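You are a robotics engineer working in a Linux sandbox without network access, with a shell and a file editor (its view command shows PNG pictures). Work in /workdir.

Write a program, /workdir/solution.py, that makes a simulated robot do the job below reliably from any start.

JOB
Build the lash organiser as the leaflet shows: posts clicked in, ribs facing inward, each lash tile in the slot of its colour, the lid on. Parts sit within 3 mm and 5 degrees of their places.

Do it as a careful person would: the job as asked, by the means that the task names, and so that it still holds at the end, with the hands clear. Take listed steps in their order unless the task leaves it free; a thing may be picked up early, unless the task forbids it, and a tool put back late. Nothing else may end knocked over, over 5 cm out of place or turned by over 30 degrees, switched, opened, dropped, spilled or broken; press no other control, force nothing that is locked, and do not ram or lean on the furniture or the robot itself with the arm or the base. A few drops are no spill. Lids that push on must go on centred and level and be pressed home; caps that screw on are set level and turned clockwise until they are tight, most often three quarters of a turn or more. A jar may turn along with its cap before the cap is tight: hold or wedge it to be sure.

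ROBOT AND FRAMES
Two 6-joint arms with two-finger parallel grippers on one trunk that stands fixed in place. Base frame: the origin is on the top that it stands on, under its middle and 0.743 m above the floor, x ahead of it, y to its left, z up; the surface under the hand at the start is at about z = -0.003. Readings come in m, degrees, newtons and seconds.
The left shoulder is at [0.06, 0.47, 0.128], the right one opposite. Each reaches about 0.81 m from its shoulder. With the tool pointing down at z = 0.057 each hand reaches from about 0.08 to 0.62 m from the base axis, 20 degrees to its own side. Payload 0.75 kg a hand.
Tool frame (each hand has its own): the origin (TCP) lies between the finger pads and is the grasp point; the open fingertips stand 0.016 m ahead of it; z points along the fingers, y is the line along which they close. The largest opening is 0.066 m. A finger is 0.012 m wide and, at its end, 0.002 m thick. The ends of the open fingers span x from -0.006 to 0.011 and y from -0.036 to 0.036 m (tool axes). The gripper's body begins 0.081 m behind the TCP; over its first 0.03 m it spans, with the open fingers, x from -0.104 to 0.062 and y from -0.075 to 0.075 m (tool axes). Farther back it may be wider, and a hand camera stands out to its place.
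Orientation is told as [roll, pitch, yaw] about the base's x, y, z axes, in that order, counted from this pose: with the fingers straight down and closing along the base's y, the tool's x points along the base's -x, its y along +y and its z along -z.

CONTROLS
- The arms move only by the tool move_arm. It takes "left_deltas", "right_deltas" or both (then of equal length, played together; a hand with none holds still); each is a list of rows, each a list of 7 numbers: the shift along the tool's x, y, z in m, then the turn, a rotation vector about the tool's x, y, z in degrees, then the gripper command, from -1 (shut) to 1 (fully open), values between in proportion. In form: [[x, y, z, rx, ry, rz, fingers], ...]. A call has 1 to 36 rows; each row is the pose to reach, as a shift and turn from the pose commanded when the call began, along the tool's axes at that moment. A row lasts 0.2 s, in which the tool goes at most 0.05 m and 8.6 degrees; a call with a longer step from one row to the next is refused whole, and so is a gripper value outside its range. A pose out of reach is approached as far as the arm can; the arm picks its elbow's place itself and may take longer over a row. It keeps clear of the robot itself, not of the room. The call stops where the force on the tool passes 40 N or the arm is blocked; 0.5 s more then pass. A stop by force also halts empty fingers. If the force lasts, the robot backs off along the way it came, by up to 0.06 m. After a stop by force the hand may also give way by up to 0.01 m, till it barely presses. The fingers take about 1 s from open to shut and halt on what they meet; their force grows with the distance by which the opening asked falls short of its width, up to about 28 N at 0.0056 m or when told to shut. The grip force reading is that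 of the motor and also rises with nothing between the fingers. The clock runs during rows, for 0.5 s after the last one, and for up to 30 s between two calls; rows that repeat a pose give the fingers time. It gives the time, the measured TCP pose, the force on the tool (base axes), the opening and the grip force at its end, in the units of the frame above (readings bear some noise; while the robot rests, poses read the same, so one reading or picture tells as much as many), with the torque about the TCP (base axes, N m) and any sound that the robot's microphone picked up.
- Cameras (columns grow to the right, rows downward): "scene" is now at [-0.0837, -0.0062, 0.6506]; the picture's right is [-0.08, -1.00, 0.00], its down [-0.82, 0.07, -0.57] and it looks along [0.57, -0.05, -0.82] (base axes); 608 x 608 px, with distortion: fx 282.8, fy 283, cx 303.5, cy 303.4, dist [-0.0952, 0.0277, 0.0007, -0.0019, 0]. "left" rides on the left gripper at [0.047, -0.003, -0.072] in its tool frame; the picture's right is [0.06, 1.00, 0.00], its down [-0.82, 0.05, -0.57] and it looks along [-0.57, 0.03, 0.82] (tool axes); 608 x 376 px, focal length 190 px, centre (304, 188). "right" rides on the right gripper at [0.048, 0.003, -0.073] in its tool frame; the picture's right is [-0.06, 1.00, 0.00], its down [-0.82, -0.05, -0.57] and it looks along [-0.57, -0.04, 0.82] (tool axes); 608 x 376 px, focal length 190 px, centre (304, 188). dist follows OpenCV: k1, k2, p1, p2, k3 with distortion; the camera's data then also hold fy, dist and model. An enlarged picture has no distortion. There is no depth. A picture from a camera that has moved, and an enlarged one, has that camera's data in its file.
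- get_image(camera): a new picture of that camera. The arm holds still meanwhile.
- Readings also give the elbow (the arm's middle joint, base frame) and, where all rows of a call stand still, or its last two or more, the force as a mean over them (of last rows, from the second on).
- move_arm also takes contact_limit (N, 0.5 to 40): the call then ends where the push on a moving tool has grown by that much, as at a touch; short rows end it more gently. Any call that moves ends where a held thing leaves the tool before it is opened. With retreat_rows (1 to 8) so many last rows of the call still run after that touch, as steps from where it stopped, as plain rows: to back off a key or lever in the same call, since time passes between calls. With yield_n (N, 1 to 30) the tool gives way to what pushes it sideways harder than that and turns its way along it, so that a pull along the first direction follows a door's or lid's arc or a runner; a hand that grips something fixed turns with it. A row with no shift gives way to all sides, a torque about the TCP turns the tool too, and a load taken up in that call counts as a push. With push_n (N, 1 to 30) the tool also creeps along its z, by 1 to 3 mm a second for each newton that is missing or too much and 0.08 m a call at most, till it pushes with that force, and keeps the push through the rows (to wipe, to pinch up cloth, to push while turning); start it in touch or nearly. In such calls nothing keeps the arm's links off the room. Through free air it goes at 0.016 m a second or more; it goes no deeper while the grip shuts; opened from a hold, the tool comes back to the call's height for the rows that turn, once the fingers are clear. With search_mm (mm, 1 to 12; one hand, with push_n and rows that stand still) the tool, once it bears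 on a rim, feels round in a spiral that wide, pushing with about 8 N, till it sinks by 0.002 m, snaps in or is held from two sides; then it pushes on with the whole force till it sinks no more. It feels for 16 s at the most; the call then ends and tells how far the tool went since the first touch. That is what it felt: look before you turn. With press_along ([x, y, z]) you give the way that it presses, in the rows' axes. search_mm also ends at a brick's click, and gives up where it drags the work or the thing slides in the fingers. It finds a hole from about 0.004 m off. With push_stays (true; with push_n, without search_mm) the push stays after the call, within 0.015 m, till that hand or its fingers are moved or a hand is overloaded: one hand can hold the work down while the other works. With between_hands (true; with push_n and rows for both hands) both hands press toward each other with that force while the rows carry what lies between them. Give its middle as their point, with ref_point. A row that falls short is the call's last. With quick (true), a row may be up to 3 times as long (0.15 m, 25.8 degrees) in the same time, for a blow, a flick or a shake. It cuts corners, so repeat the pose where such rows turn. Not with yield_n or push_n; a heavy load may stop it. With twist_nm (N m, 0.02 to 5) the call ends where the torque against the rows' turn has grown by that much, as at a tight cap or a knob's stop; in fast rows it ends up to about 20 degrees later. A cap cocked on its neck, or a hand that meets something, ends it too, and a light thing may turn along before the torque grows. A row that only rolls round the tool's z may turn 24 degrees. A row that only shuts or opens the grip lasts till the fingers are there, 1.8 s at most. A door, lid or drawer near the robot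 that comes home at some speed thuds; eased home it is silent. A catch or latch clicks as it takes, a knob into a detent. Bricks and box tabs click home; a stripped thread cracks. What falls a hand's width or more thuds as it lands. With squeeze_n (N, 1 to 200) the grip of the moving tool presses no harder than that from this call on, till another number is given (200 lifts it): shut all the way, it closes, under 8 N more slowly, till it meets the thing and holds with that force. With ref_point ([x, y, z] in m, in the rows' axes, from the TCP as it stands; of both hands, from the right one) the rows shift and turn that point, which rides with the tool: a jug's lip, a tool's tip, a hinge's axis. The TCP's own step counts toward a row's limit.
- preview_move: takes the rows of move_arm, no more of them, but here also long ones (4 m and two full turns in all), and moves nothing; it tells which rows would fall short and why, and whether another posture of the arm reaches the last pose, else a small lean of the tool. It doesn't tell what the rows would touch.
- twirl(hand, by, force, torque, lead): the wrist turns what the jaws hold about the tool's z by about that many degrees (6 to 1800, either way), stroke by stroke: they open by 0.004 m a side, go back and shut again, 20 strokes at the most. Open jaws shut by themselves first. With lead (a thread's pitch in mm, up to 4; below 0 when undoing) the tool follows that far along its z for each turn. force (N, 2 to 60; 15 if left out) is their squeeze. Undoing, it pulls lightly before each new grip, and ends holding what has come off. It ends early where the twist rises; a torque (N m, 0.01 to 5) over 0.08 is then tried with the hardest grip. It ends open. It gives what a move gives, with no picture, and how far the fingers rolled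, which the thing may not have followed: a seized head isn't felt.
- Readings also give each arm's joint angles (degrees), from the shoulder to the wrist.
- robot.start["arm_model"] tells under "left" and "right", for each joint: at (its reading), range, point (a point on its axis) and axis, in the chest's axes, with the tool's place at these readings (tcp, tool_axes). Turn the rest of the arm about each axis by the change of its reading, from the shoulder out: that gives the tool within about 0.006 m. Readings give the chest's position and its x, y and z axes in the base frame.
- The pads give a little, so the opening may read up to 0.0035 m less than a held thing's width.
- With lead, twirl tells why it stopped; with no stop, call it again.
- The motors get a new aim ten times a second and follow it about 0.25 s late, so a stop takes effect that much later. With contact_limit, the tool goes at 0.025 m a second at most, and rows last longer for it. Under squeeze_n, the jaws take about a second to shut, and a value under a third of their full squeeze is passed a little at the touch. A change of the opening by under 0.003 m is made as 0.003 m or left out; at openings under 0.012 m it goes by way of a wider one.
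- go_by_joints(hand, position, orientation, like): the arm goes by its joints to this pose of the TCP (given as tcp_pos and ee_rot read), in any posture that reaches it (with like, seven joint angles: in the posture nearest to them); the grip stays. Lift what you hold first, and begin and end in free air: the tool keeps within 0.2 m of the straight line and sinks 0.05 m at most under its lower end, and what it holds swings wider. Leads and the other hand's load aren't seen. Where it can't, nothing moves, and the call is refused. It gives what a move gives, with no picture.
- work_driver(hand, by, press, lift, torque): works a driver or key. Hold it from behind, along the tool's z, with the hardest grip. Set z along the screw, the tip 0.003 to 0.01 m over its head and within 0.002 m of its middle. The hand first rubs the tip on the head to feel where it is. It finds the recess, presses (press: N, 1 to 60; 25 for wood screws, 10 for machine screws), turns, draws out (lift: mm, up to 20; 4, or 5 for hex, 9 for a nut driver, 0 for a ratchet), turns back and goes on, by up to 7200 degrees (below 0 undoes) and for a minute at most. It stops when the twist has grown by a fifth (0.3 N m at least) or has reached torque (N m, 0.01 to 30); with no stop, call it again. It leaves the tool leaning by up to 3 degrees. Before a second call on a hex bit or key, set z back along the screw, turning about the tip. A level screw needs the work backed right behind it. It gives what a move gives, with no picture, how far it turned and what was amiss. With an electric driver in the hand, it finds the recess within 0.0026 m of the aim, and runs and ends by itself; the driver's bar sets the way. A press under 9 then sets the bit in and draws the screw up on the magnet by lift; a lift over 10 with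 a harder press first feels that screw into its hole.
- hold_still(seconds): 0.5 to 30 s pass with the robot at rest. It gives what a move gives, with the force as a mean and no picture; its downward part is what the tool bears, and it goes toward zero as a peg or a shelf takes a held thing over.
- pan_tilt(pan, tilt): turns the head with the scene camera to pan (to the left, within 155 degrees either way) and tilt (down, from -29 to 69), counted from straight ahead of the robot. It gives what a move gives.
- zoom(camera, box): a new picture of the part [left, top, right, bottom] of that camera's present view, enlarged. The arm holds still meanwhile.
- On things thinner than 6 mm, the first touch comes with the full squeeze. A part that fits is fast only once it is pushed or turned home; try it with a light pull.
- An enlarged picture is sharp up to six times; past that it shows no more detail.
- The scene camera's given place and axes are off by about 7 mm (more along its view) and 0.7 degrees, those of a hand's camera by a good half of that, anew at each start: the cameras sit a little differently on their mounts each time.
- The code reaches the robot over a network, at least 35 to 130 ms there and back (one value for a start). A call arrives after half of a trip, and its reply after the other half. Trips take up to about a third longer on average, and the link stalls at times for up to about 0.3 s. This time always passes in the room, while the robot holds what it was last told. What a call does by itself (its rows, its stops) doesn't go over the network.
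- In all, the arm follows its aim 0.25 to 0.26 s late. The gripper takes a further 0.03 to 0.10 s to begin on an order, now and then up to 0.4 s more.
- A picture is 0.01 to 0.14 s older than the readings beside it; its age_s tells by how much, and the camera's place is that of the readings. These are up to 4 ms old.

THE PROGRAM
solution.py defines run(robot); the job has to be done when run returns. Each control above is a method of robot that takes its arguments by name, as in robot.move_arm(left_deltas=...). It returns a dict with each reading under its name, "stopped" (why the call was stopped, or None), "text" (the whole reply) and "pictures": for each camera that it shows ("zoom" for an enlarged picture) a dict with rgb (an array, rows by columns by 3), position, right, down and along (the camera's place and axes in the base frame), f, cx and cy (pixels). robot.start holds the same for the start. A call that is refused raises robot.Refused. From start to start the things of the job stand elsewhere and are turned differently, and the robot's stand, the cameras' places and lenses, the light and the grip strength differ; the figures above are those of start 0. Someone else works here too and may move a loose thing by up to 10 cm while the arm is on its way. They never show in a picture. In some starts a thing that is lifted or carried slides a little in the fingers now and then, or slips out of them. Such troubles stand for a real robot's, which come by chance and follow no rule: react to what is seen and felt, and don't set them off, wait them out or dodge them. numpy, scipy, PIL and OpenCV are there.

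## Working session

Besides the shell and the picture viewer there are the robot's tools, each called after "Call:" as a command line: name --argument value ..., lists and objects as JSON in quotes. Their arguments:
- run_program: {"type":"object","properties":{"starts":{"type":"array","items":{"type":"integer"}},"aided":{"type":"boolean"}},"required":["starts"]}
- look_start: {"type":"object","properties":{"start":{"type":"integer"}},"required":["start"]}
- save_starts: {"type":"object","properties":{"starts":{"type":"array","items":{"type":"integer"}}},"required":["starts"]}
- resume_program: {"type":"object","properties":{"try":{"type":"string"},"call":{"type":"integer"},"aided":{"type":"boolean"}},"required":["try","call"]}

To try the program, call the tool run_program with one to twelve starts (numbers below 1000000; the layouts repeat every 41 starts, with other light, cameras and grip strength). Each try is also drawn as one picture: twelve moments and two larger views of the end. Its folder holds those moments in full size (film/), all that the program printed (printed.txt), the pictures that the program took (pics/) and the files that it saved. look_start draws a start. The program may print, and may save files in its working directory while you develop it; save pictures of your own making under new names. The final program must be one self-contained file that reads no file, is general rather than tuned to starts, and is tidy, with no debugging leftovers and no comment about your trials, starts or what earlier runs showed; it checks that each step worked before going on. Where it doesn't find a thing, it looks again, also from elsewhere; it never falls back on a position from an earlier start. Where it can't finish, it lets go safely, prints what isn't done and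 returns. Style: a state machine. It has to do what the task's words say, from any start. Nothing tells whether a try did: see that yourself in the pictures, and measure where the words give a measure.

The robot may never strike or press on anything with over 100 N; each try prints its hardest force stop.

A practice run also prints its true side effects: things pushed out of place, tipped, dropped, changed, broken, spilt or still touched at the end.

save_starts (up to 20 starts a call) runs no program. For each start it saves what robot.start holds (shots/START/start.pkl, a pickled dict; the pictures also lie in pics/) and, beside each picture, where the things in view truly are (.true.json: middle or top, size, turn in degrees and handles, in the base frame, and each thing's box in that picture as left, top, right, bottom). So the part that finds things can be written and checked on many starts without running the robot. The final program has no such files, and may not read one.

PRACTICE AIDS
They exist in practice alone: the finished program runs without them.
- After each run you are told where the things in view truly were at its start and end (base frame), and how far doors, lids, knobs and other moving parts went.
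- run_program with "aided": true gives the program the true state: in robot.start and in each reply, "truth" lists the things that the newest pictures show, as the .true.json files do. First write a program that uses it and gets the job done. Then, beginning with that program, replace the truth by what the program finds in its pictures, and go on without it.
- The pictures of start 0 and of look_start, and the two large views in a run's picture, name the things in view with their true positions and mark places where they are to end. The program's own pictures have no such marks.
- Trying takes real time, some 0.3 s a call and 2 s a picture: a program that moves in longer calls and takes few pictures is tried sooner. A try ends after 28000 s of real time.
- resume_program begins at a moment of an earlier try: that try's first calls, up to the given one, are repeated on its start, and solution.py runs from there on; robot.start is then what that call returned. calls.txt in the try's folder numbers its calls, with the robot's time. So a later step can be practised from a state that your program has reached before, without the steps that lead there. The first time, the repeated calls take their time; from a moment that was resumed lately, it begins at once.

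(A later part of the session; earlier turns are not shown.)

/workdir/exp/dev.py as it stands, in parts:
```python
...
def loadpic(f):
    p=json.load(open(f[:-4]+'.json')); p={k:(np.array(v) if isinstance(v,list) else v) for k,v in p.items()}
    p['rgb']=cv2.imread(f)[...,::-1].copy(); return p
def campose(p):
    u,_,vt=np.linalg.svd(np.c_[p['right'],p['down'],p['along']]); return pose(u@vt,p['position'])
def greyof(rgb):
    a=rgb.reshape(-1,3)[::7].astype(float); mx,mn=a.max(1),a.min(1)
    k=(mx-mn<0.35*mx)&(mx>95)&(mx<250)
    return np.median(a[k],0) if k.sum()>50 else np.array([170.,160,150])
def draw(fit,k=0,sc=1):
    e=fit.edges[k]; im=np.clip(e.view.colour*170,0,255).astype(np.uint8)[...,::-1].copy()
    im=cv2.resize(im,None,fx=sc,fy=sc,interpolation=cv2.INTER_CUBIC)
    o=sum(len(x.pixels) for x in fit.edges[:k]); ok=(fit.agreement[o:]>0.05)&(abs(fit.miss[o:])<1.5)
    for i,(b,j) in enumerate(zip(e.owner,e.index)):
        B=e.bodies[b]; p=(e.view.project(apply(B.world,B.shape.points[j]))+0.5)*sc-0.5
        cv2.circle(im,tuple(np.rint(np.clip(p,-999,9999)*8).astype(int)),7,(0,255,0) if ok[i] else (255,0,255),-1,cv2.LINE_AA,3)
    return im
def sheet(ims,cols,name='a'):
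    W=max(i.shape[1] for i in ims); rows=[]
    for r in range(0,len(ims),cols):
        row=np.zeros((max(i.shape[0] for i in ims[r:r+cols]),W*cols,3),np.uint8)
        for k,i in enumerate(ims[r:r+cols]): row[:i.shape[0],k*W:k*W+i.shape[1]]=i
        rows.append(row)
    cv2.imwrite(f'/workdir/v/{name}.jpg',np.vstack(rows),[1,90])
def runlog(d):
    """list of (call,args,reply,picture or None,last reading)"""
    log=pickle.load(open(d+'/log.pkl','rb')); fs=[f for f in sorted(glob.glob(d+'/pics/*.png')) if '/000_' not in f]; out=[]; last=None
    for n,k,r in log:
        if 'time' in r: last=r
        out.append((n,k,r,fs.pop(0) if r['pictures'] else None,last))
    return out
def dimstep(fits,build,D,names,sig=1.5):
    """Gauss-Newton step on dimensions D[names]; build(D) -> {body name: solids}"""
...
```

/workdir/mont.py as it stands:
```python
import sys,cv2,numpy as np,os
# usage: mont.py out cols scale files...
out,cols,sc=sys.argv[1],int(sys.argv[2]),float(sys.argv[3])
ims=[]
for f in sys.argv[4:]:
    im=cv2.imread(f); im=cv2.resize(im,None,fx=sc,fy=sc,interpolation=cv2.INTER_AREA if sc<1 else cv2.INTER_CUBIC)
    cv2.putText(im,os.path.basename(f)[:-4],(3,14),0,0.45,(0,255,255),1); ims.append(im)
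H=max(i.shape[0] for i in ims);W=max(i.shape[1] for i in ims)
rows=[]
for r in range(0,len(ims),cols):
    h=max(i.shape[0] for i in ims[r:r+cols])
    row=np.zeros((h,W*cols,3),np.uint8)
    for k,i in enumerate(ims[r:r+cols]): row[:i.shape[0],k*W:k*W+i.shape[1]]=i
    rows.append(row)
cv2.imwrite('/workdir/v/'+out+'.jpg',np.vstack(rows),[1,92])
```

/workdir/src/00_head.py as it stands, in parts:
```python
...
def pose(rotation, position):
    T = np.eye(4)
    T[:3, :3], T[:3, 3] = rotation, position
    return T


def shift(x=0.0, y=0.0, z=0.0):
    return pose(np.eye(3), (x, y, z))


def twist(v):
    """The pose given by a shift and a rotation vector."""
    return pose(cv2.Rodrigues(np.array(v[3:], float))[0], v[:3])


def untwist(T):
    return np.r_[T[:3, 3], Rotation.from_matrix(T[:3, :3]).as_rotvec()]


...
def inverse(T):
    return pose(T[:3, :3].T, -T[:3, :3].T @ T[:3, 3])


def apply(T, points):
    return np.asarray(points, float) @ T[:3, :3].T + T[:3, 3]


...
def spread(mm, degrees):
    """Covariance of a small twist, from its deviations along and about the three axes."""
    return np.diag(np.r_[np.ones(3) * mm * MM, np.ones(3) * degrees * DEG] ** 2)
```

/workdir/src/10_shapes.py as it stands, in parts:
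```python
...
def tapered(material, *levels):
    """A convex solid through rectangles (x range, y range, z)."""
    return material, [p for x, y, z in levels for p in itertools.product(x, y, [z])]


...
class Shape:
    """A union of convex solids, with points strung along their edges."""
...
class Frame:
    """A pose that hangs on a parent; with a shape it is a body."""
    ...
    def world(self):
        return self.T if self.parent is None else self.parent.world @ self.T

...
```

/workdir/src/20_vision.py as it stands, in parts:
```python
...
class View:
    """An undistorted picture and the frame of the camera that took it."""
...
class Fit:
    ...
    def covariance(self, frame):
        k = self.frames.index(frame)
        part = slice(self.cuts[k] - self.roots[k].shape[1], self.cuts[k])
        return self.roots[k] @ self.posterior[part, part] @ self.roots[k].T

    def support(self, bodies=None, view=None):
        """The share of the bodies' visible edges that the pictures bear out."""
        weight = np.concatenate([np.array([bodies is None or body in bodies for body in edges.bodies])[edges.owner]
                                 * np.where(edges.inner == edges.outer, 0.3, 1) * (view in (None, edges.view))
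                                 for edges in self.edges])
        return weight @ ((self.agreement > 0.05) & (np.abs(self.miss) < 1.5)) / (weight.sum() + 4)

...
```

```bash
cd /workdir && sed -n '/^def run/,$p' solution.py; cat shots/0/pics/000_scene.true.json | head -c 5000; ls runs/008_start0/pics | head -100 | tr '\n' ' '
```

```text
def run(robot):
    import cv2
    robot=Log(robot); tr=robot.start['truth']; rng=np.random.default_rng(int(abs(tr[0]['yaw'])))
    arms={'left':A(robot,'left',[0.33,0.56,0.22]),'right':A(robot,'right',[0.3,-0.62,0.22])}
    sc=robot.get_image(camera='scene')['pictures']['scene']
    def zoom(u,r): robot.zoom(camera='scene',box=[int(u[0]-r),int(u[1]-r),int(u[0]+r),int(u[1]+r)])
    get=lambda n:np.array([t for t in tr if n in t['name']][0]['centre'])
    k=sc['f']/283
    zoom(proj(sc,get('foot')),62*k); zoom(proj(sc,get('white')-[0.08,0,0.01]),70*k); zoom(proj(sc,get('ribbed')),65*k)
    hsv=cv2.cvtColor(sc['rgb'],cv2.COLOR_RGB2HSV); m=((hsv[...,0]>10)&(hsv[...,0]<26)&(hsv[...,1]>150)).astype(np.uint8)
    w=get('white')[0]-0.07
    poly=np.array([proj(sc,[x,y,0]) for x,y in [(-0.05,0.05),(w,0.05),(w,0.5),(0.17,0.5),(0.17,0.38),(-0.05,0.38)]],np.int32)
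    m&=cv2.fillPoly(np.zeros_like(m),[poly],1)
    n,_,st,c=cv2.connectedComponentsWithStats(m)
    for i in 1+np.argsort(-st[1:,4])[:4]: zoom(c[i],25)
    f=get('foot')
    for h,a in arms.items():
        home=a.qc.copy(); n=0
        while n<7:
            R=rz(rng.uniform(-3.14,3.14))@R0@ry(np.radians(rng.uniform(-35,40)))
            p=f+[rng.uniform(-0.1,0.05),rng.uniform(-0.1,0.1),0]-R@[-0.35,0,0.94]*0.15; p[2]=max(p[2],0.13)
            q=ik(pose(R,p),h)
            if q is None or abs(q[3])>1 or (p-0.2*R[:,2])[0]>0.42 or p[0]>0.4 or np.hypot(*(p-0.15*R[:,2])[:2])<0.2: continue
            if n==0:
                a.toq(np.r_[q[0],home[1:]])
            a.toq(q); robot.get_image(camera=h); n+=1
            if n==1:
                robot.zoom(camera=h,box=[204,130,404,254])
                a.g=-0.4; a.toq(q); robot.get_image(camera=h); robot.zoom(camera=h,box=[204,130,404,254]); a.g=1; a.toq(q)
            if n in (2,3):
                for s in (1,-1):
                    a.toq(q+s*np.radians([2,-2,2,2,2,2])); robot.get_image(camera=h)
                    for j in range(4): a.toq(a.qc+s*np.radians([.3,-.3,.3,.3,.3,.3]))
        a.toq(np.r_[a.qc[0],home[1:]]); a.toq(home)
{"time_s": 0.0, "things": [{"name": "organiser foot", "centre": [0.358, -0.02, 0.01], "size": [0.244, 0.15, 0.026], "yaw": -12.0, "tilt": 0, "foot_top_z": [-0.003, 0.023], "box": [259, 269, 325, 348]}, {"name": "ribbed side panel", "centre": [0.366, -0.345, 0.024], "size": [0.195, 0.009, 0.042], "yaw": -87.0, "tilt": 0, "foot_top_z": [0.003, 0.045], "box": [374, 282, 442, 300]}, {"name": "end panel", "centre": [0.283, -0.408, 0.024], "size": [0.091, 0.004, 0.042], "yaw": -87.0, "tilt": 0, "foot_top_z": [0.003, 0.045], "box": [421, 307, 456, 320]}, {"name": "ribbed side panel", "centre": [0.322, -0.347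, 0.024], "size": [0.195, 0.009, 0.042], "yaw": -87.0, "tilt": 0, "foot_top_z": [0.003, 0.045], "box": [378, 295, 447, 313]}, {"name": "end panel", "centre": [0.277, -0.292, 0.024], "size": [0.091, 0.004, 0.042], "yaw": -87.0, "tilt": 0, "foot_top_z": [0.003, 0.045], "box": [381, 312, 417, 325]}, {"name": "white lash tile", "centre": [0.399, 0.238, 0.035], "size": [0.094, 0.005, 0.064], "yaw": 3.0, "tilt": 0, "foot_top_z": [0.003, 0.067], "box": [195, 274, 205, 312]}, {"name": "yellow lash tile", "centre": [0.404, 0.166, 0.035], "size": [0.094, 0.005, 0.064], "yaw": 3.0, "tilt": 0, "foot_top_z": [0.003, 0.067], "box": [223, 271, 230, 310]}, {"name": "orange lash tile", "centre": [0.395, 0.31, 0.035], "size": [0.094, 0.005, 0.064], "yaw": 3.0, "tilt": 0, "foot_top_z": [0.003, 0.067], "box": [168, 276, 180, 316]}, {"name": "red lash tile", "centre": [0.405, 0.142, 0.035], "size": [0.094, 0.005, 0.064], "yaw": 3.0, "tilt": 0, "foot_top_z": [0.003, 0.067], "box": [232, 269, 238, 308]}, {"name": "pink lash tile", "centre": [0.398, 0.262, 0.035], "size": [0.094, 0.005, 0.064], "yaw": 3.0, "tilt": 0, "foot_top_z": [0.003, 0.067], "box": [186, 275, 197, 313]}, {"name": "purple lash tile", "centre": [0.394, 0.334, 0.035], "size": [0.094, 0.005, 0.064], "yaw": 3.0, "tilt": 0, "foot_top_z": [0.003, 0.067], "box": [159, 277, 171, 316]}, {"name": "blue lash tile", "centre": [0.402, 0.19, 0.035], "size": [0.094, 0.005, 0.064], "yaw": 3.0, "tilt": 0, "foot_top_z": [0.003, 0.067], "box": [214, 272, 222, 310]}, {"name": "teal lash tile", "centre": [0.397, 0.286, 0.035], "size": [0.094, 0.005, 0.064], "yaw": 3.0, "tilt": 0, "foot_top_z": [0.003, 0.067], "box": [177, 276, 188, 315]}, {"name": "green lash tile", "centre": [0.401, 0.214, 0.035], "size": [0.094, 0.005, 0.064], "yaw": 3.0, "tilt":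 0, "foot_top_z": [0.003, 0.067], "box": [204, 273, 214, 311]}, {"name": "organiser lid", "centre": [0.456, -0.339, 0.021], "size": [0.23, 0.126, 0.036], "yaw": -87.0, "tilt": 0, "foot_top_z": [0.003, 0.039], "box": [354, 252, 437, 292]}, {"name": "corner post", "centre": [0.127, 0.304, 0.006], "size": [0.018, 0.018, 0.067], "yaw": 44.0, "tilt": 90, "foot_top_z": [-0.003, 0.015], "box": [154, 384, 177, 408]}]}000_left.json 000_left.png 000_right.json 000_right.png 000_scene.json 000_scene.png 003_scene.json 003_scene.png 004_zoom.json 004_zoom.png 005_zoom.json 005_zoom.png 006_zoom.json 006_zoom.png 007_zoom.json 007_zoom.png 008_zoom.json 008_zoom.png 009_zoom.json 009_zoom.png 010_zoom.json 010_zoom.png 014_left.json 014_left.png 015_zoom.json 015_zoom.png 018_left.json 018_left.png 019_zoom.json 019_zoom.png 023_left.json 023_left.png 025_left.json 025_left.png 032_left.json 032_left.png 039_left.json 039_left.png 041_left.json 041_left.png 048_left.json 048_left.png 054_left.json 054_left.png 057_left.json 057_left.png 061_left.json 061_left.png 065_left.json 065_left.png 073_right.json 073_right.png 074_zoom.json 074_zoom.png 076_right.json 076_right.png 077_zoom.json 077_zoom.png 083_right.json 083_right.png 085_right.json 085_right.png 092_right.json 092_right.png 098_right.json 098_right.png 101_right.json 101_right.png 107_right.json 107_right.png 115_right.json 115_right.png 117_right.json 117_right.png 120_right.json 120_right.png 122_right.json 122_right.png 
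```

View /workdir/start0/pics/000_scene.png

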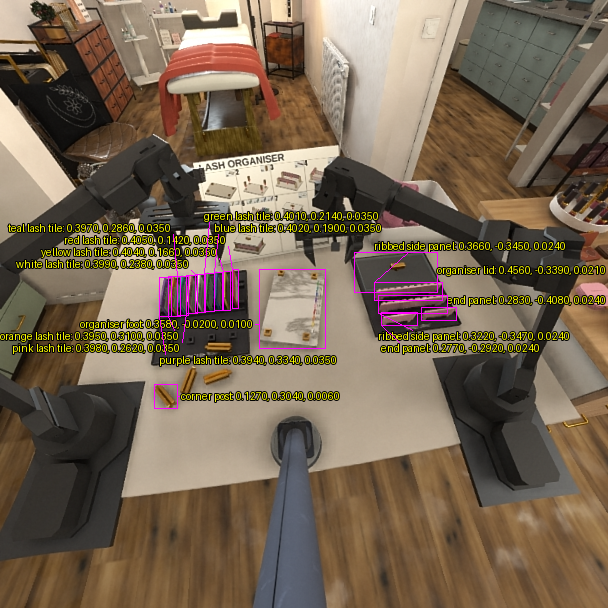

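```bash
cd /workdir && python3 mont.py a 3 0.9 runs/008_start0/pics/00[3456]_*.png runs/008_start3/pics/00[56]_*.png && python3 mont.py b 3 0.9 runs/008_start0/pics/{014,015,018,019,023,054,073,076,077}_*.png
```

```text
(no output)
```

View /workdir/v/a.jpg

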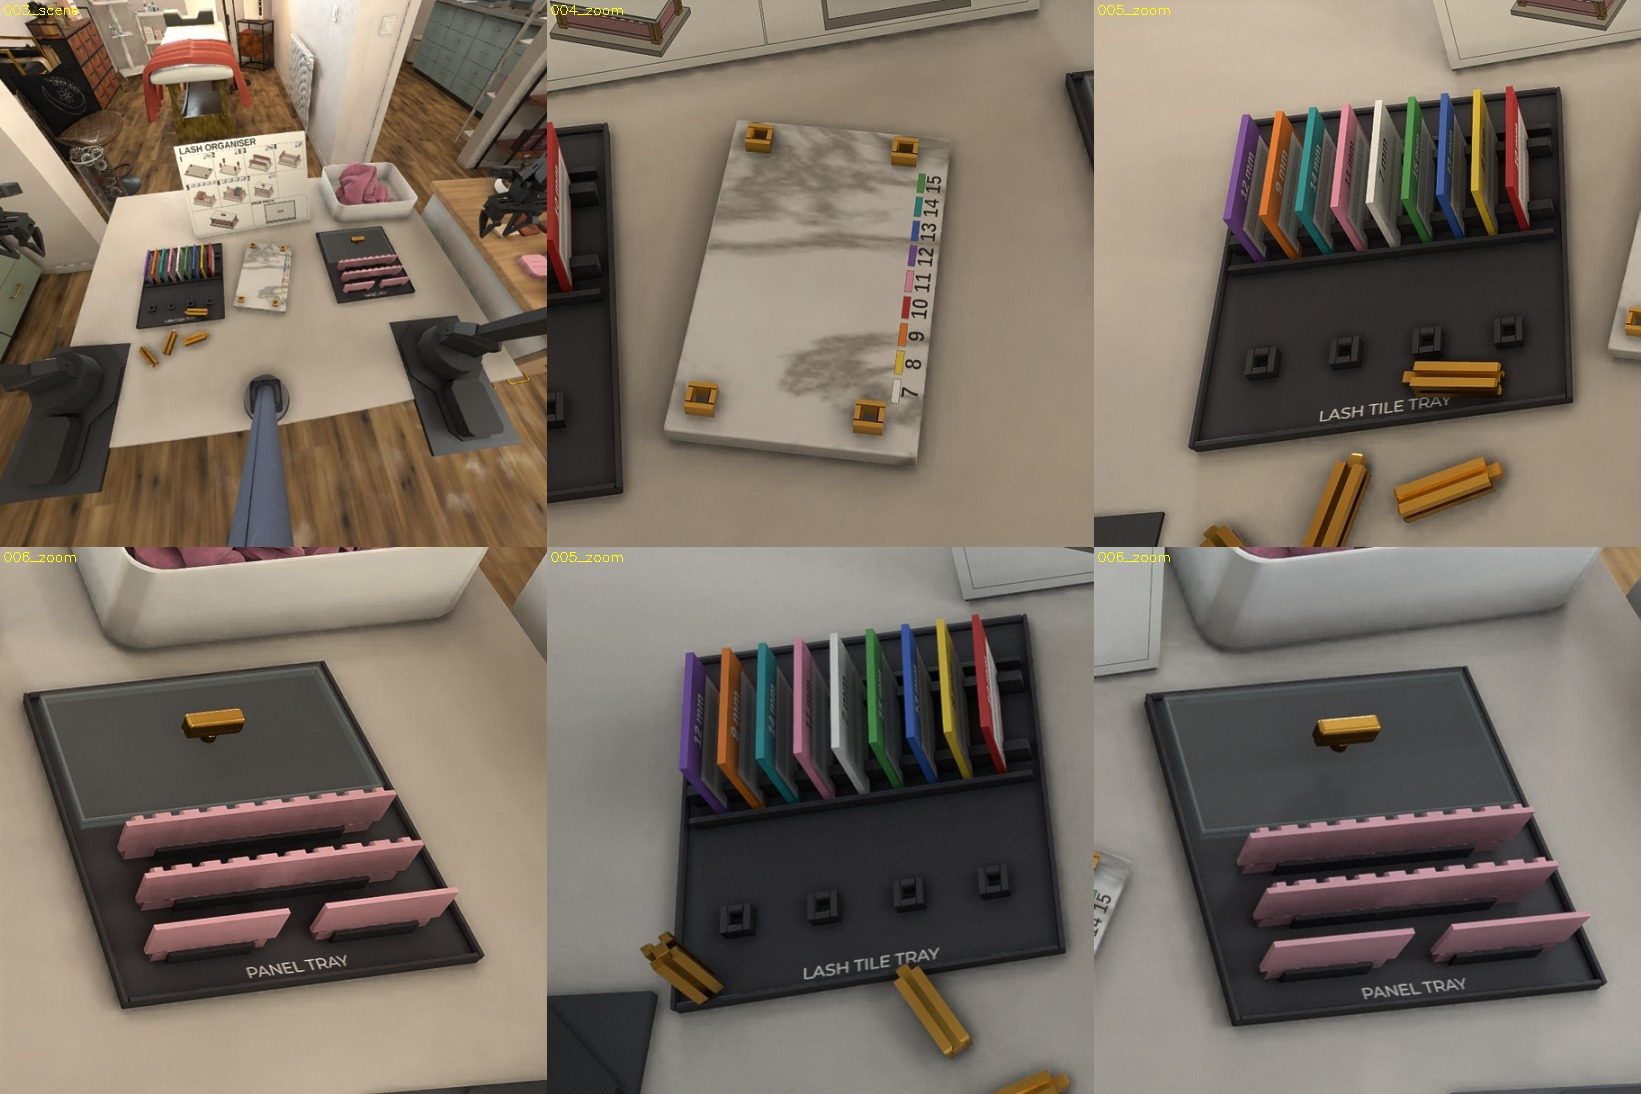

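View /workdir/v/b.jpg

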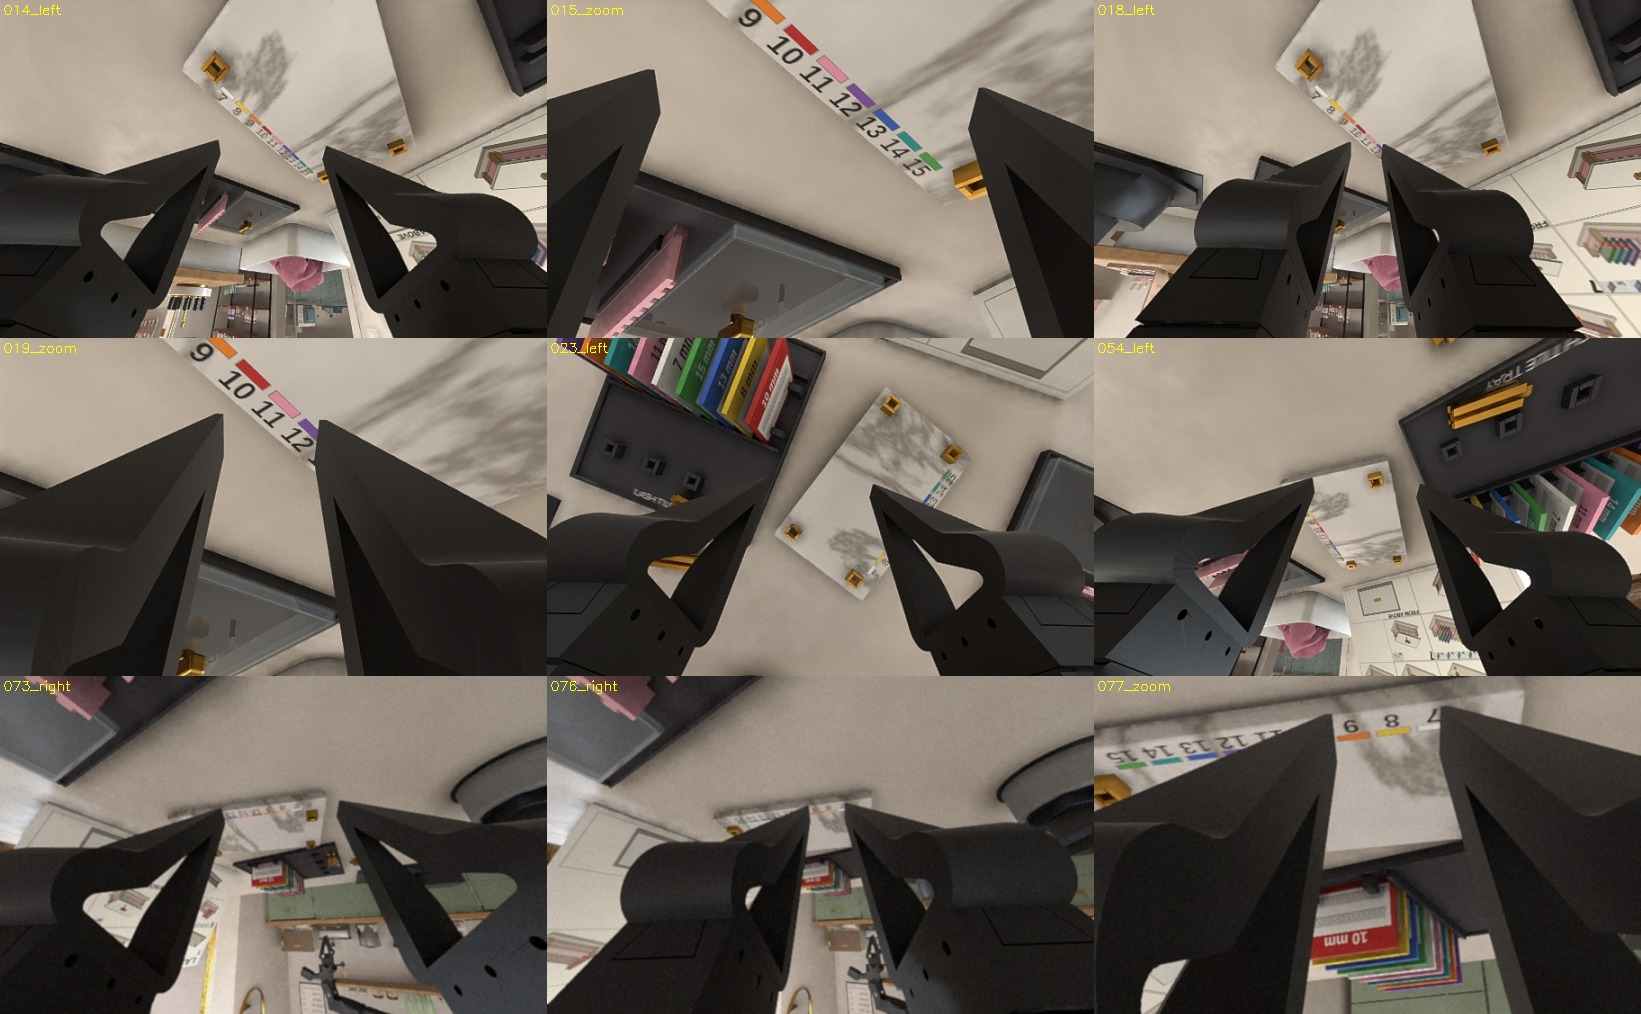

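```bash
cd /workdir && cat > exp/grid.py <<'E'
import sys,cv2,numpy as np
# grid.py out scale gain step  file[:x0,y0,x1,y1] ...
out,sc,gain,step=sys.argv[1],float(sys.argv[2]),float(sys.argv[3]),int(sys.argv[4]); ims=[]
for f in sys.argv[5:]:
    f,_,b=f.partition(':'); im=cv2.imread(f); x0,y0,x1,y1=map(int,b.split(',')) if b else (0,0,im.shape[1],im.shape[0])
    im=(255*(im[y0:y1,x0:x1]/255.)**(1/gain)).astype(np.uint8); im=cv2.resize(im,None,fx=sc,fy=sc,interpolation=cv2.INTER_CUBIC)
    for x in range(-(-x0//step)*step,x1,step):
        cv2.putText(im,str(x),(int((x-x0)*sc)-8,10),0,0.35,(0,255,255),1)
        for y in range(-(-y0//step)*step,y1,step): cv2.drawMarker(im,(int((x-x0)*sc),int((y-y0)*sc)),(0,255,0),cv2.MARKER_CROSS,5)
    for y in range(-(-y0//step)*step,y1,step): cv2.putText(im,str(y),(0,int((y-y0)*sc)+4),0,0.35,(0,255,255),1)
    ims.append(im)
W=max(i.shape[1] for i in ims)
cv2.imwrite(f'/workdir/v/{out}.jpg',np.vstack([np.pad(i,((0,2),(0,W-i.shape[1]),(0,0))) for i in ims]),[1,90])
E
python3 exp/grid.py a 2 2 20 runs/008_start0/pics/014_left.png:0,140,608,376 runs/008_start0/pics/018_left.png:0,140,608,376; cat runs/008_start0/pics/015_zoom.json
```

```text
{"position": [0.2625, 0.0332, 0.1761], "right": [0.7811, 0.6243, -0.0088], "down": [0.3974, -0.4865, 0.7781], "along": [0.4815, -0.6113, -0.628], "f": 576.5, "cx": 304.0, "cy": 175.9, "age_s": 0.088}
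```

View /workdir/v/a.jpg

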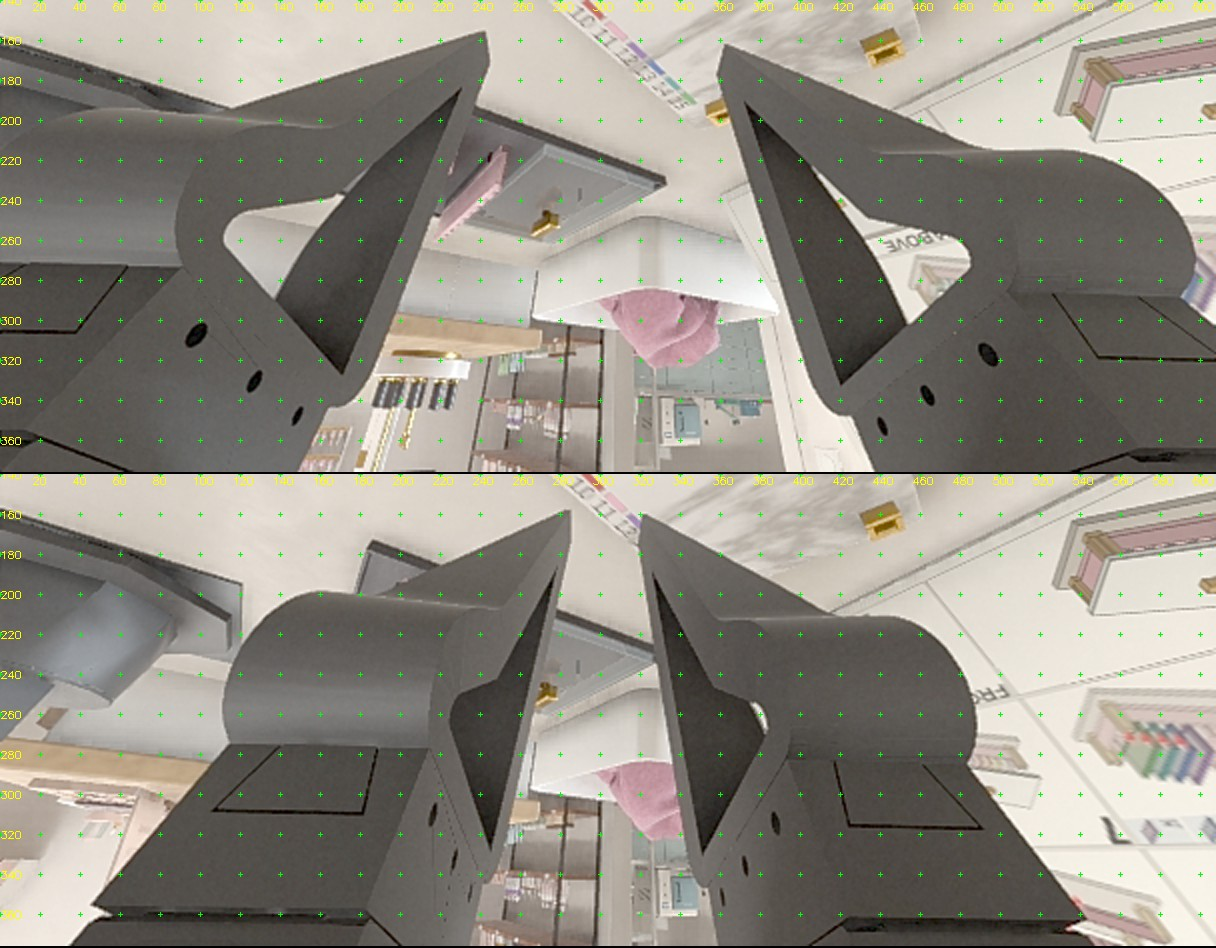

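```bash
cd /workdir && cat > /tmp/t.py <<'E'
exec(open('/workdir/exp/dev.py').read())
from scipy.optimize import least_squares
L=runlog('runs/008_start0')
def tcp(r,h): return pose(Rotation.from_euler('xyz',r[h+'_ee_rot'],degrees=True).as_matrix(),r[h+'_tcp_pos'])@DOWNWARD
for n,k,r,f,last in L:
    if f and ('014' in f or '018' in f): M=inverse(tcp(last,'left'))@campose(loadpic(f)); print(M,last['left_opening'])
P=dict(A=[(242.5,155.5),(362.5,162),(285,158),(321,160.5)],A2=[(239,156),(366,162.5),(281.5,158),(324.5,161)],B=[(244.5,171),(358.5,177),(285.5,173),(320,175)],C=[(183,333),(404,335),(248,338),(347,340)],
D=[(168,203),(436,216),(251,207),(358,212)],F=[(91,274),(508,286),(214,277),(395,283)],G=[None,(594,288),(114,275),(484,284)],H=[(15,355),(568,365),(184,357),(424,361)],I=[None,None,(46,354),(541,363)],
J=[(135,202),(470,216),(235,206),None],K=[None,(525,214),(165,198),(440,211)],h1=[(98,307),(494,317),(216,310),(387.5,314.5)],h2=[(127,330),(463.5,337.5),(227,332.5),(372,335.5)],h3=[(149,347.5),(441,353),(235,349),(361,351)],
t1=[(230.5,183.5),(371.5,191),(278.5,186),(326,188.5)],t2=[(171.5,327),(420,332.5),(244.5,328),(351.5,331)])
names=list(P)
def res(x):
    C=inverse(M@twist(x[:6])); out=[x[:3]/0.002,x[3:]/0.007]
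    for i,n in enumerate(names):
        p=x[6+3*i:9+3*i]
        for uv,s,o in zip(P[n],(-1,1,-1,1),(.0661,.0661,.0198,.0198)):
            if uv: l=apply(C,[p[0],s*(p[1]+o/2),p[2]]); out.append(190.1*l[:2]/l[2]+[304,188]-uv)
    return np.concatenate(out)
s=least_squares(res,np.zeros(6+3*len(names)),loss='soft_l1'); print(s.x[:6]*1000)
for i,n in enumerate(names): print(n,s.x[6+3*i:9+3*i]*1000)
print(s.fun)
E
python3 /tmp/t.py
```

```text
[[ 0.06 -0.82 -0.58  0.05]
 [ 1.    0.05  0.03 -0.  ]
 [ 0.   -0.58  0.82 -0.07]
 [ 0.    0.    0.    1.  ]] 0.0661
[[ 0.06 -0.82 -0.57  0.05]
 [ 1.    0.05  0.03 -0.  ]
 [ 0.   -0.57  0.82 -0.07]
 [ 0.    0.    0.    1.  ]] 0.0196
[ -0.93 -17.6   30.22   2.89   1.78   1.25]
A [-2.38 -0.12 55.52]
A2 [-2.52  1.77 55.34]
B [-11.63  -0.2   55.08]
C [-42.59   8.55 -12.15]
D [7.75 5.48 2.45]
F [  7.95   7.83 -18.56]
G [  8.46  25.99 -18.7 ]
H [  7.08   7.9  -30.22]
I [  4.12  29.81 -29.42]
J [13.87  7.09 -4.36]
K [12.77 25.36 -1.3 ]
h1 [  0.49   7.87 -21.24]
h2 [-11.26   7.66 -21.24]
h3 [-23.28   7.61 -21.18]
t1 [-9.06  1.72 37.99]
t2 [-29.33   7.5  -14.34]
[-0.47 -8.8  15.11  0.41  0.25  0.18 -0.34 -0.02  7.93 -0.36  0.25  7.91 -1.66 -0.03  7.87 -6.08  1.22 -1.74  1.11  0.78  0.35  1.14  1.12 -2.65  1.21  3.71 -2.67  1.01  1.13 -4.32  0.59  4.26 -4.2
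  1.98  1.01 -0.62  1.82  3.62 -0.19  0.07  1.12 -3.03 -1.61  1.09 -3.03 -3.33  1.09 -3.03 -1.29  0.25  5.43 -4.19  1.07 -2.05  0.    0.27  0.31  0.2   0.4   0.06  0.13 -0.53 -0.1  -0.04  0.21  0.26
  0.39  0.26  0.06 -0.46 -0.03  0.08  0.6  -0.12 -0.08  0.15 -0.73 -0.13  0.75  1.36  1.5   3.9  -0.7  -2.34 -1.39 -2.33 -0.27  0.51 -0.22 -0.67  0.08  0.19  0.03 -0.1  -1.89 -0.61 -1.62  0.33 -0.09
  0.26 -0.32 -0.13 -0.14  0.31  0.54 -1.62  0.73  0.91  0.44 -0.18  0.55 -1.18 -0.49  0.56 -0.54  0.46  0.04  0.41  0.04 -0.46 -0.8  -0.43 -0.87  0.37  0.1   0.03 -0.09  0.34  0.34  0.15  0.46 -0.46
  0.39  0.11  0.26  0.02  0.35  0.06  0.59 -0.14  0.26  0.3   0.25 -0.14  0.26 -0.1   0.3  -0.06 -0.45 -0.06 -0.25 -0.3  -0.   -0.   -0.25  0.26  0.35  0.33  0.78 -0.35  0.26  0.14  0.02 -0.08 -0.49
 -0.13 -0.22 -0.21 -0.11  0.47 -0.42 -0.21]
```

```bash
cd /workdir && sed -i 's/x\[3:\]\/0.007/x[3:6]\/0.007/' /tmp/t.py && python3 /tmp/t.py | sed -n 9,25p
```

```text
[-0.78 -0.04 -0.02 -0.11  1.53  1.18]
A [-0.11  0.08 21.4 ]
A2 [-0.26  2.   21.24]
B [-9.75  0.12 21.43]
C [-40.57   8.83 -47.05]
D [ 10.61   5.49 -32.5 ]
F [ 10.91   7.81 -53.54]
G [ 11.36  26.01 -53.64]
H [ 10.03   7.9  -65.17]
I [  6.87  30.   -64.34]
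J [ 16.76   7.08 -39.32]
K [ 15.62  25.38 -36.21]
h1 [  3.41   7.88 -56.21]
h2 [ -8.39   7.69 -56.24]
h3 [-20.47   7.65 -56.2 ]
t1 [-6.84  1.93  3.74]
t2 [-26.59   7.56 -49.35]
```

```bash
cd /workdir && cat >> exp/dev.py <<'E'
def tcp(r,h): return pose(Rotation.from_euler('xyz',r[h+'_ee_rot'],degrees=True).as_matrix(),r[h+'_tcp_pos'])@DOWNWARD
E
cat > exp/dims3.py <<'E'
exec(open('/workdir/exp/dev.py').read())
D=dict(xa=4.3,xb=-5.3,y0=0.01,y1=1.9,Xa=17.9,Xb=-36,Y0=7.2,Y1=26,zt=16)
def build(D):
    d=type('d',(),D); out={}
    for s in (1,-1):
        out[str(s)]=[tapered('finger',((d.xb,d.xa),(s*d.y0,s*d.y1),d.zt),((d.Xb,d.Xa),(s*d.Y0,s*d.Y1),-52)),box('robot',(0,23),(s*6.5,s*27),(-59,-39)),box('robot',(-33,15),(s*7.5,s*31),(-81,-52))]
    return out
jobs=[]
for s in (0,1,3,6,8,12,15,18):
    L=runlog(f'runs/008_start{s}')
    for h in ('left','right'):
        Z=[x for x in L if x[3] and x[1]['camera']==h][:4]
        M=inverse(tcp(Z[0][4],h))@campose(loadpic(Z[0][3])); cam=Frame(M); g=greyof(loadpic(Z[0][3])['rgb']); vs=[];bs=[]
        for k in (0,1):
            off=shift(x=5*k)
            c=Frame(np.eye(4),cam); c.off=off
            vs+=[View(loadpic(z[3]),c,g) for z in Z[2*k:2*k+2]]
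            bs+=[Frame(off@shift(y=sg*Z[2*k][4][h+'_opening']/2),name=str(sg)) for sg in (1,-1)]
        jobs.append((vs,bs,cam,M,h,s))
Frame.world=property(lambda s:getattr(s,'off',np.eye(4))@(s.T if s.parent is None else s.parent.world@s.T))
for it in range(5):
    sh={k:Shape(v) for k,v in build(D).items()}; fits=[]
    for vs,bs,cam,M,h,s in jobs:
        for b in bs: b.shape=sh[b.name]
        if it in(0,3): cam.T=M; Fit(vs[::2],bs,bs,{cam:spread(4,0.6)},300)
        d=untwist(inverse(M)@cam.T); cam.T=M@twist(np.r_[d[:3]+np.cross(d[3:],[0,0,.09]),0,0,0])
        fits.append(Fit(vs,bs,bs,{cam:spread(3,0.5)},100))
    dimstep(fits,build,D,[k for k in D if k not in ('zt','xa')],1)
E=[]
for f,(vs,bs,cam,M,h,s) in zip(fits,jobs):
    d=untwist(inverse(M)@cam.T); E.append(np.r_[(cam.T-M)[:3,3]*1000,d[:3]*1000,d[3:]/DEG]); print(s,h,round(f.support(),2),E[-1],np.sqrt(np.diag(f.covariance(cam)))/np.r_[[MM]*3,[DEG]*3])
print(np.mean(E,0),np.std(E,0))
sheet([draw(f,k) for f in fits[:2] for k in (0,1,3)],3)
for h in (0,1): print(np.mean([untwist(j[3]) for j in jobs[h::2]],0)*1000)
E
python3 exp/dims3.py
```

```text
xb=-5.47(0.06) y0=-0.09(0.02) y1=1.74(0.07) Xa=17.88(0.08) Xb=-33.47(0.27) Y0=7.09(0.06) Y1=29.24(0.30)
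xb=-5.55(0.05) y0=-0.10(0.02) y1=1.84(0.07) Xa=18.02(0.07) Xb=-31.42(0.18) Y0=6.95(0.05) Y1=30.96(0.18)
xb=-5.63(0.04) y0=-0.09(0.01) y1=1.84(0.06) Xa=18.09(0.05) Xb=-30.40(0.13) Y0=6.88(0.04) Y1=31.40(0.14)
xb=-5.62(0.04) y0=-0.08(0.01) y1=1.87(0.06) Xa=18.09(0.05) Xb=-30.14(0.11) Y0=6.85(0.04) Y1=31.62(0.13)
xb=-5.63(0.04) y0=-0.08(0.01) y1=1.85(0.06) Xa=18.03(0.05) Xb=-30.09(0.11) Y0=6.84(0.04) Y1=31.79(0.13)
0 left 0.81 [ 5.42 -0.88 -5.78 -0.56 -1.14 -7.87 -0.01  0.09  0.07] [0.07 0.05 0.12 0.   0.04 0.03]
0 right 0.89 [-6.06 -3.63 -3.16 -3.24  6.95  1.03  0.03  0.37  0.26] [0.06 0.05 0.09 0.   0.04 0.03]
1 left 0.85 [-5.14 -4.57  3.63 -4.87  1.86  5.77 -0.02  0.2   0.14] [0.06 0.05 0.08 0.   0.04 0.03]
1 right 0.76 [-7.48  2.67  1.92  3.11  4.87  5.77 -0.01 -0.16 -0.12] [0.06 0.04 0.09 0.   0.04 0.03]
3 left 0.92 [-5.39  0.41  1.23  0.1   3.71  4.12  0.   -0.03 -0.02] [0.06 0.04 0.08 0.   0.04 0.03]
3 right 0.86 [-6.11 -1.28  1.14 -0.9   4.39  4.49 -0.03 -0.41 -0.29] [0.06 0.05 0.09 0.   0.04 0.03]
6 left 0.88 [ 0.75 -1.81 -0.08 -1.76 -0.66 -0.56 -0.03  0.37  0.26] [0.06 0.05 0.1  0.   0.04 0.03]
6 right 0.8 [-9.03  3.11 -0.1   3.64  7.29  4.99 -0.02 -0.36 -0.25] [0.06 0.05 0.09 0.   0.04 0.03]
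8 left 0.85 [-6.54  0.59  6.06  0.2   1.88  8.73 -0.01  0.11  0.08] [0.06 0.05 0.09 0.   0.04 0.02]
8 right 0.89 [-7.52  0.37  6.9   0.81  2.14  9.96 -0.   -0.06 -0.04] [0.05 0.05 0.07 0.   0.03 0.02]
12 left 0.73 [-4.99 -0.31 -1.79 -0.6   5.09  1.38  0.01 -0.1  -0.07] [0.07 0.06 0.1  0.   0.04 0.03]
12 right 0.9 [ 1.23  2.94 -5.12  2.87  1.8  -4.99 -0.    0.01  0.  ] [0.07 0.05 0.1  0.   0.04 0.03]
15 left 0.69 [-3.15 -3.54 -3.23 -3.73  4.25 -0.95  0.   -0.05 -0.03] [0.07 0.06 0.11 0.   0.05 0.03]
15 right 0.87 [-0.3   0.69  2.43  0.71 -1.19  2.14  0.    0.09  0.07] [0.06 0.04 0.09 0.   0.04 0.03]
18 left 0.88 [-3.71 -3.48  2.3  -3.7   1.54  3.89 -0.01  0.1   0.07] [0.06 0.05 0.08 0.   0.04 0.03]
18 right 0.83 [-3.97  0.09 -1.63  0.31  4.17  0.95  0.03  0.4   0.28] [0.07 0.05 0.1  0.   0.04 0.03]
[-3.87 -0.54  0.3  -0.48  2.93  2.43 -0.    0.04  0.03] [3.72 2.32 3.53 2.44 2.52 4.48 0.02 0.23 0.16]
[  47.67   -1.76  -74.14 -490.45 -462.09 1459.35]
[  47.04    1.68  -72.6  -469.6  -498.79 1574.15]
```

View /workdir/v/a.jpg

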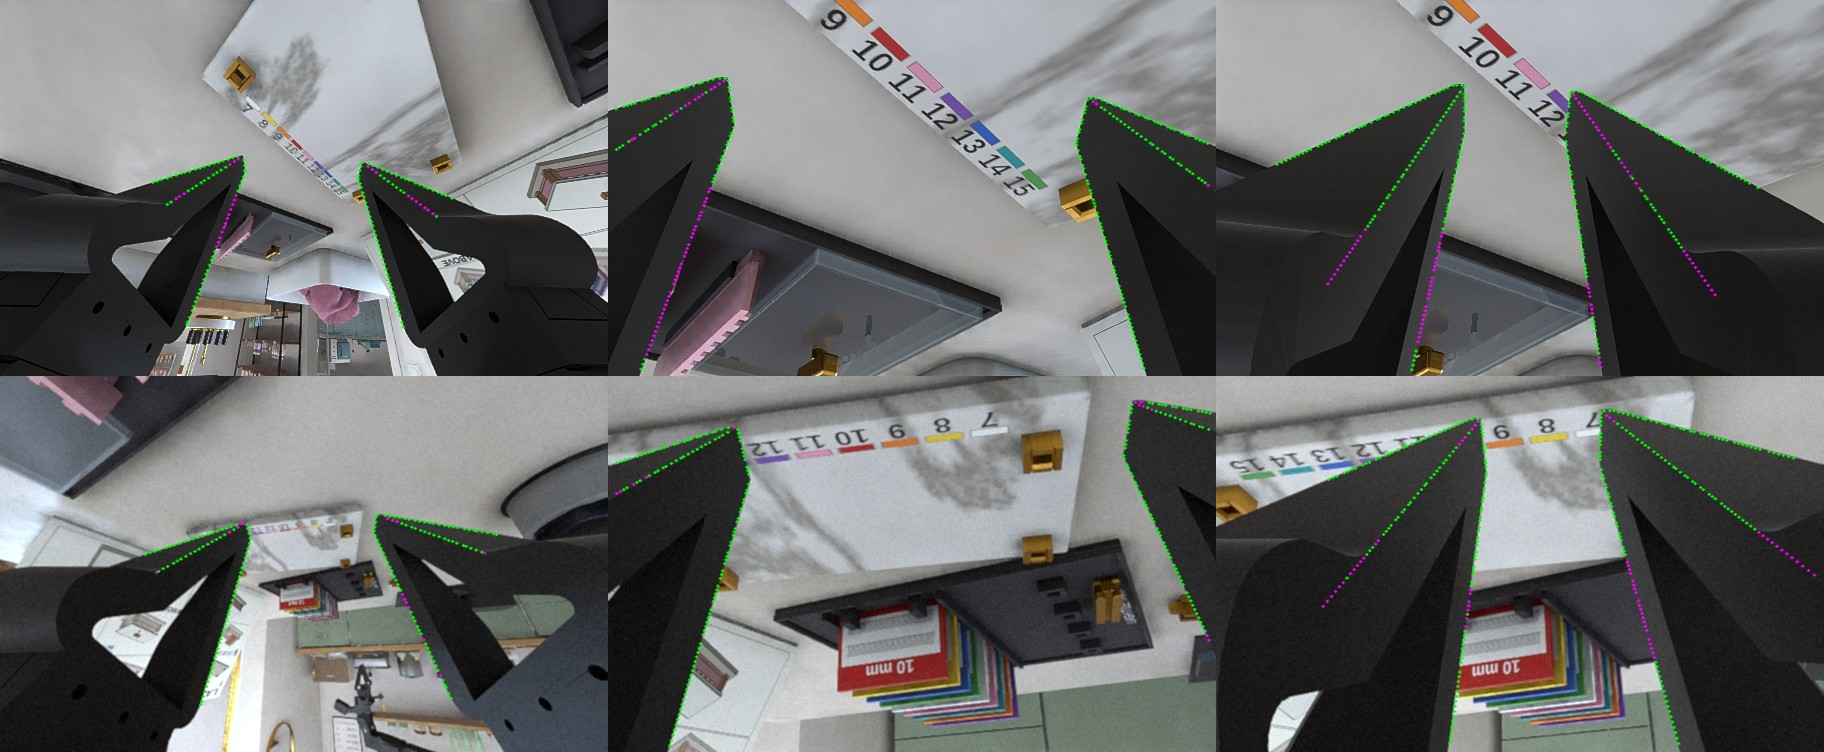

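```bash
cd /workdir && ls runs/006_start0/pics/*.png | xargs -n1 basename | tr '\n' ' '; python3 mont.py a 3 0.9 runs/006_start0/pics/{002,003,005,006,009,010,012,013,015,016,018,019}_*.png
```

```text
000_left.png 000_right.png 000_scene.png 002_right.png 003_zoom.png 005_right.png 006_zoom.png 009_right.png 010_zoom.png 012_right.png 013_zoom.png 015_right.png 016_zoom.png 019_right.png 020_zoom.png 023_left.png 024_zoom.png 028_left.png 029_zoom.png 031_left.png 032_zoom.png 037_left.png 040_left.png 043_left.png 045_left.png [ WARN:0@0.106] global loadsave.cpp:275 findDecoder imread_('runs/006_start0/pics/018_*.png'): can't open/read file: check file path/integrity
Traceback (most recent call last):
  File "/workdir/mont.py", line 6, in <module>
    im=cv2.imread(f); im=cv2.resize(im,None,fx=sc,fy=sc,interpolation=cv2.INTER_AREA if sc<1 else cv2.INTER_CUBIC)
                         ~~~~~~~~~~^^^^^^^^^^^^^^^^^^^^^^^^^^^^^^^^^^^^^^^^^^^^^^^^^^^^^^^^^^^^^^^^^^^^^^^^^^^^^^^
cv2.error: OpenCV(4.12.0) /io/opencv/modules/imgproc/src/resize.cpp:4208: error: (-215:Assertion failed) !ssize.empty() in function 'resize'
```

View /workdir/v/a.jpg

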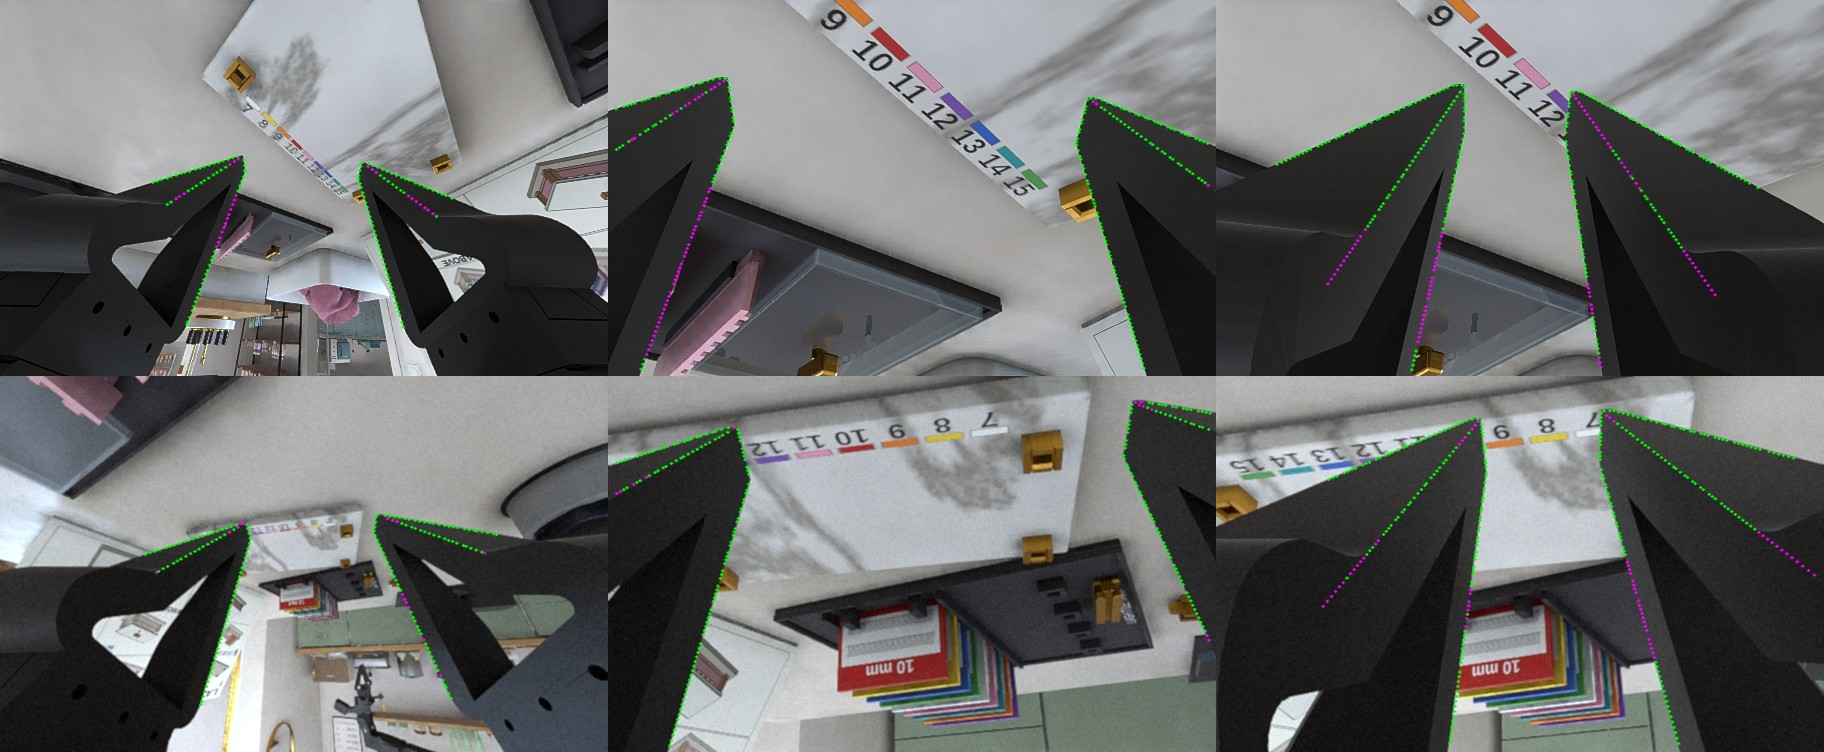

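```bash
cd /workdir && python3 mont.py a 3 0.8 runs/006_start0/pics/{002,003,005,006,009,012,015,016,019,020,023,024}_*.png
```

```text
(no output)
```

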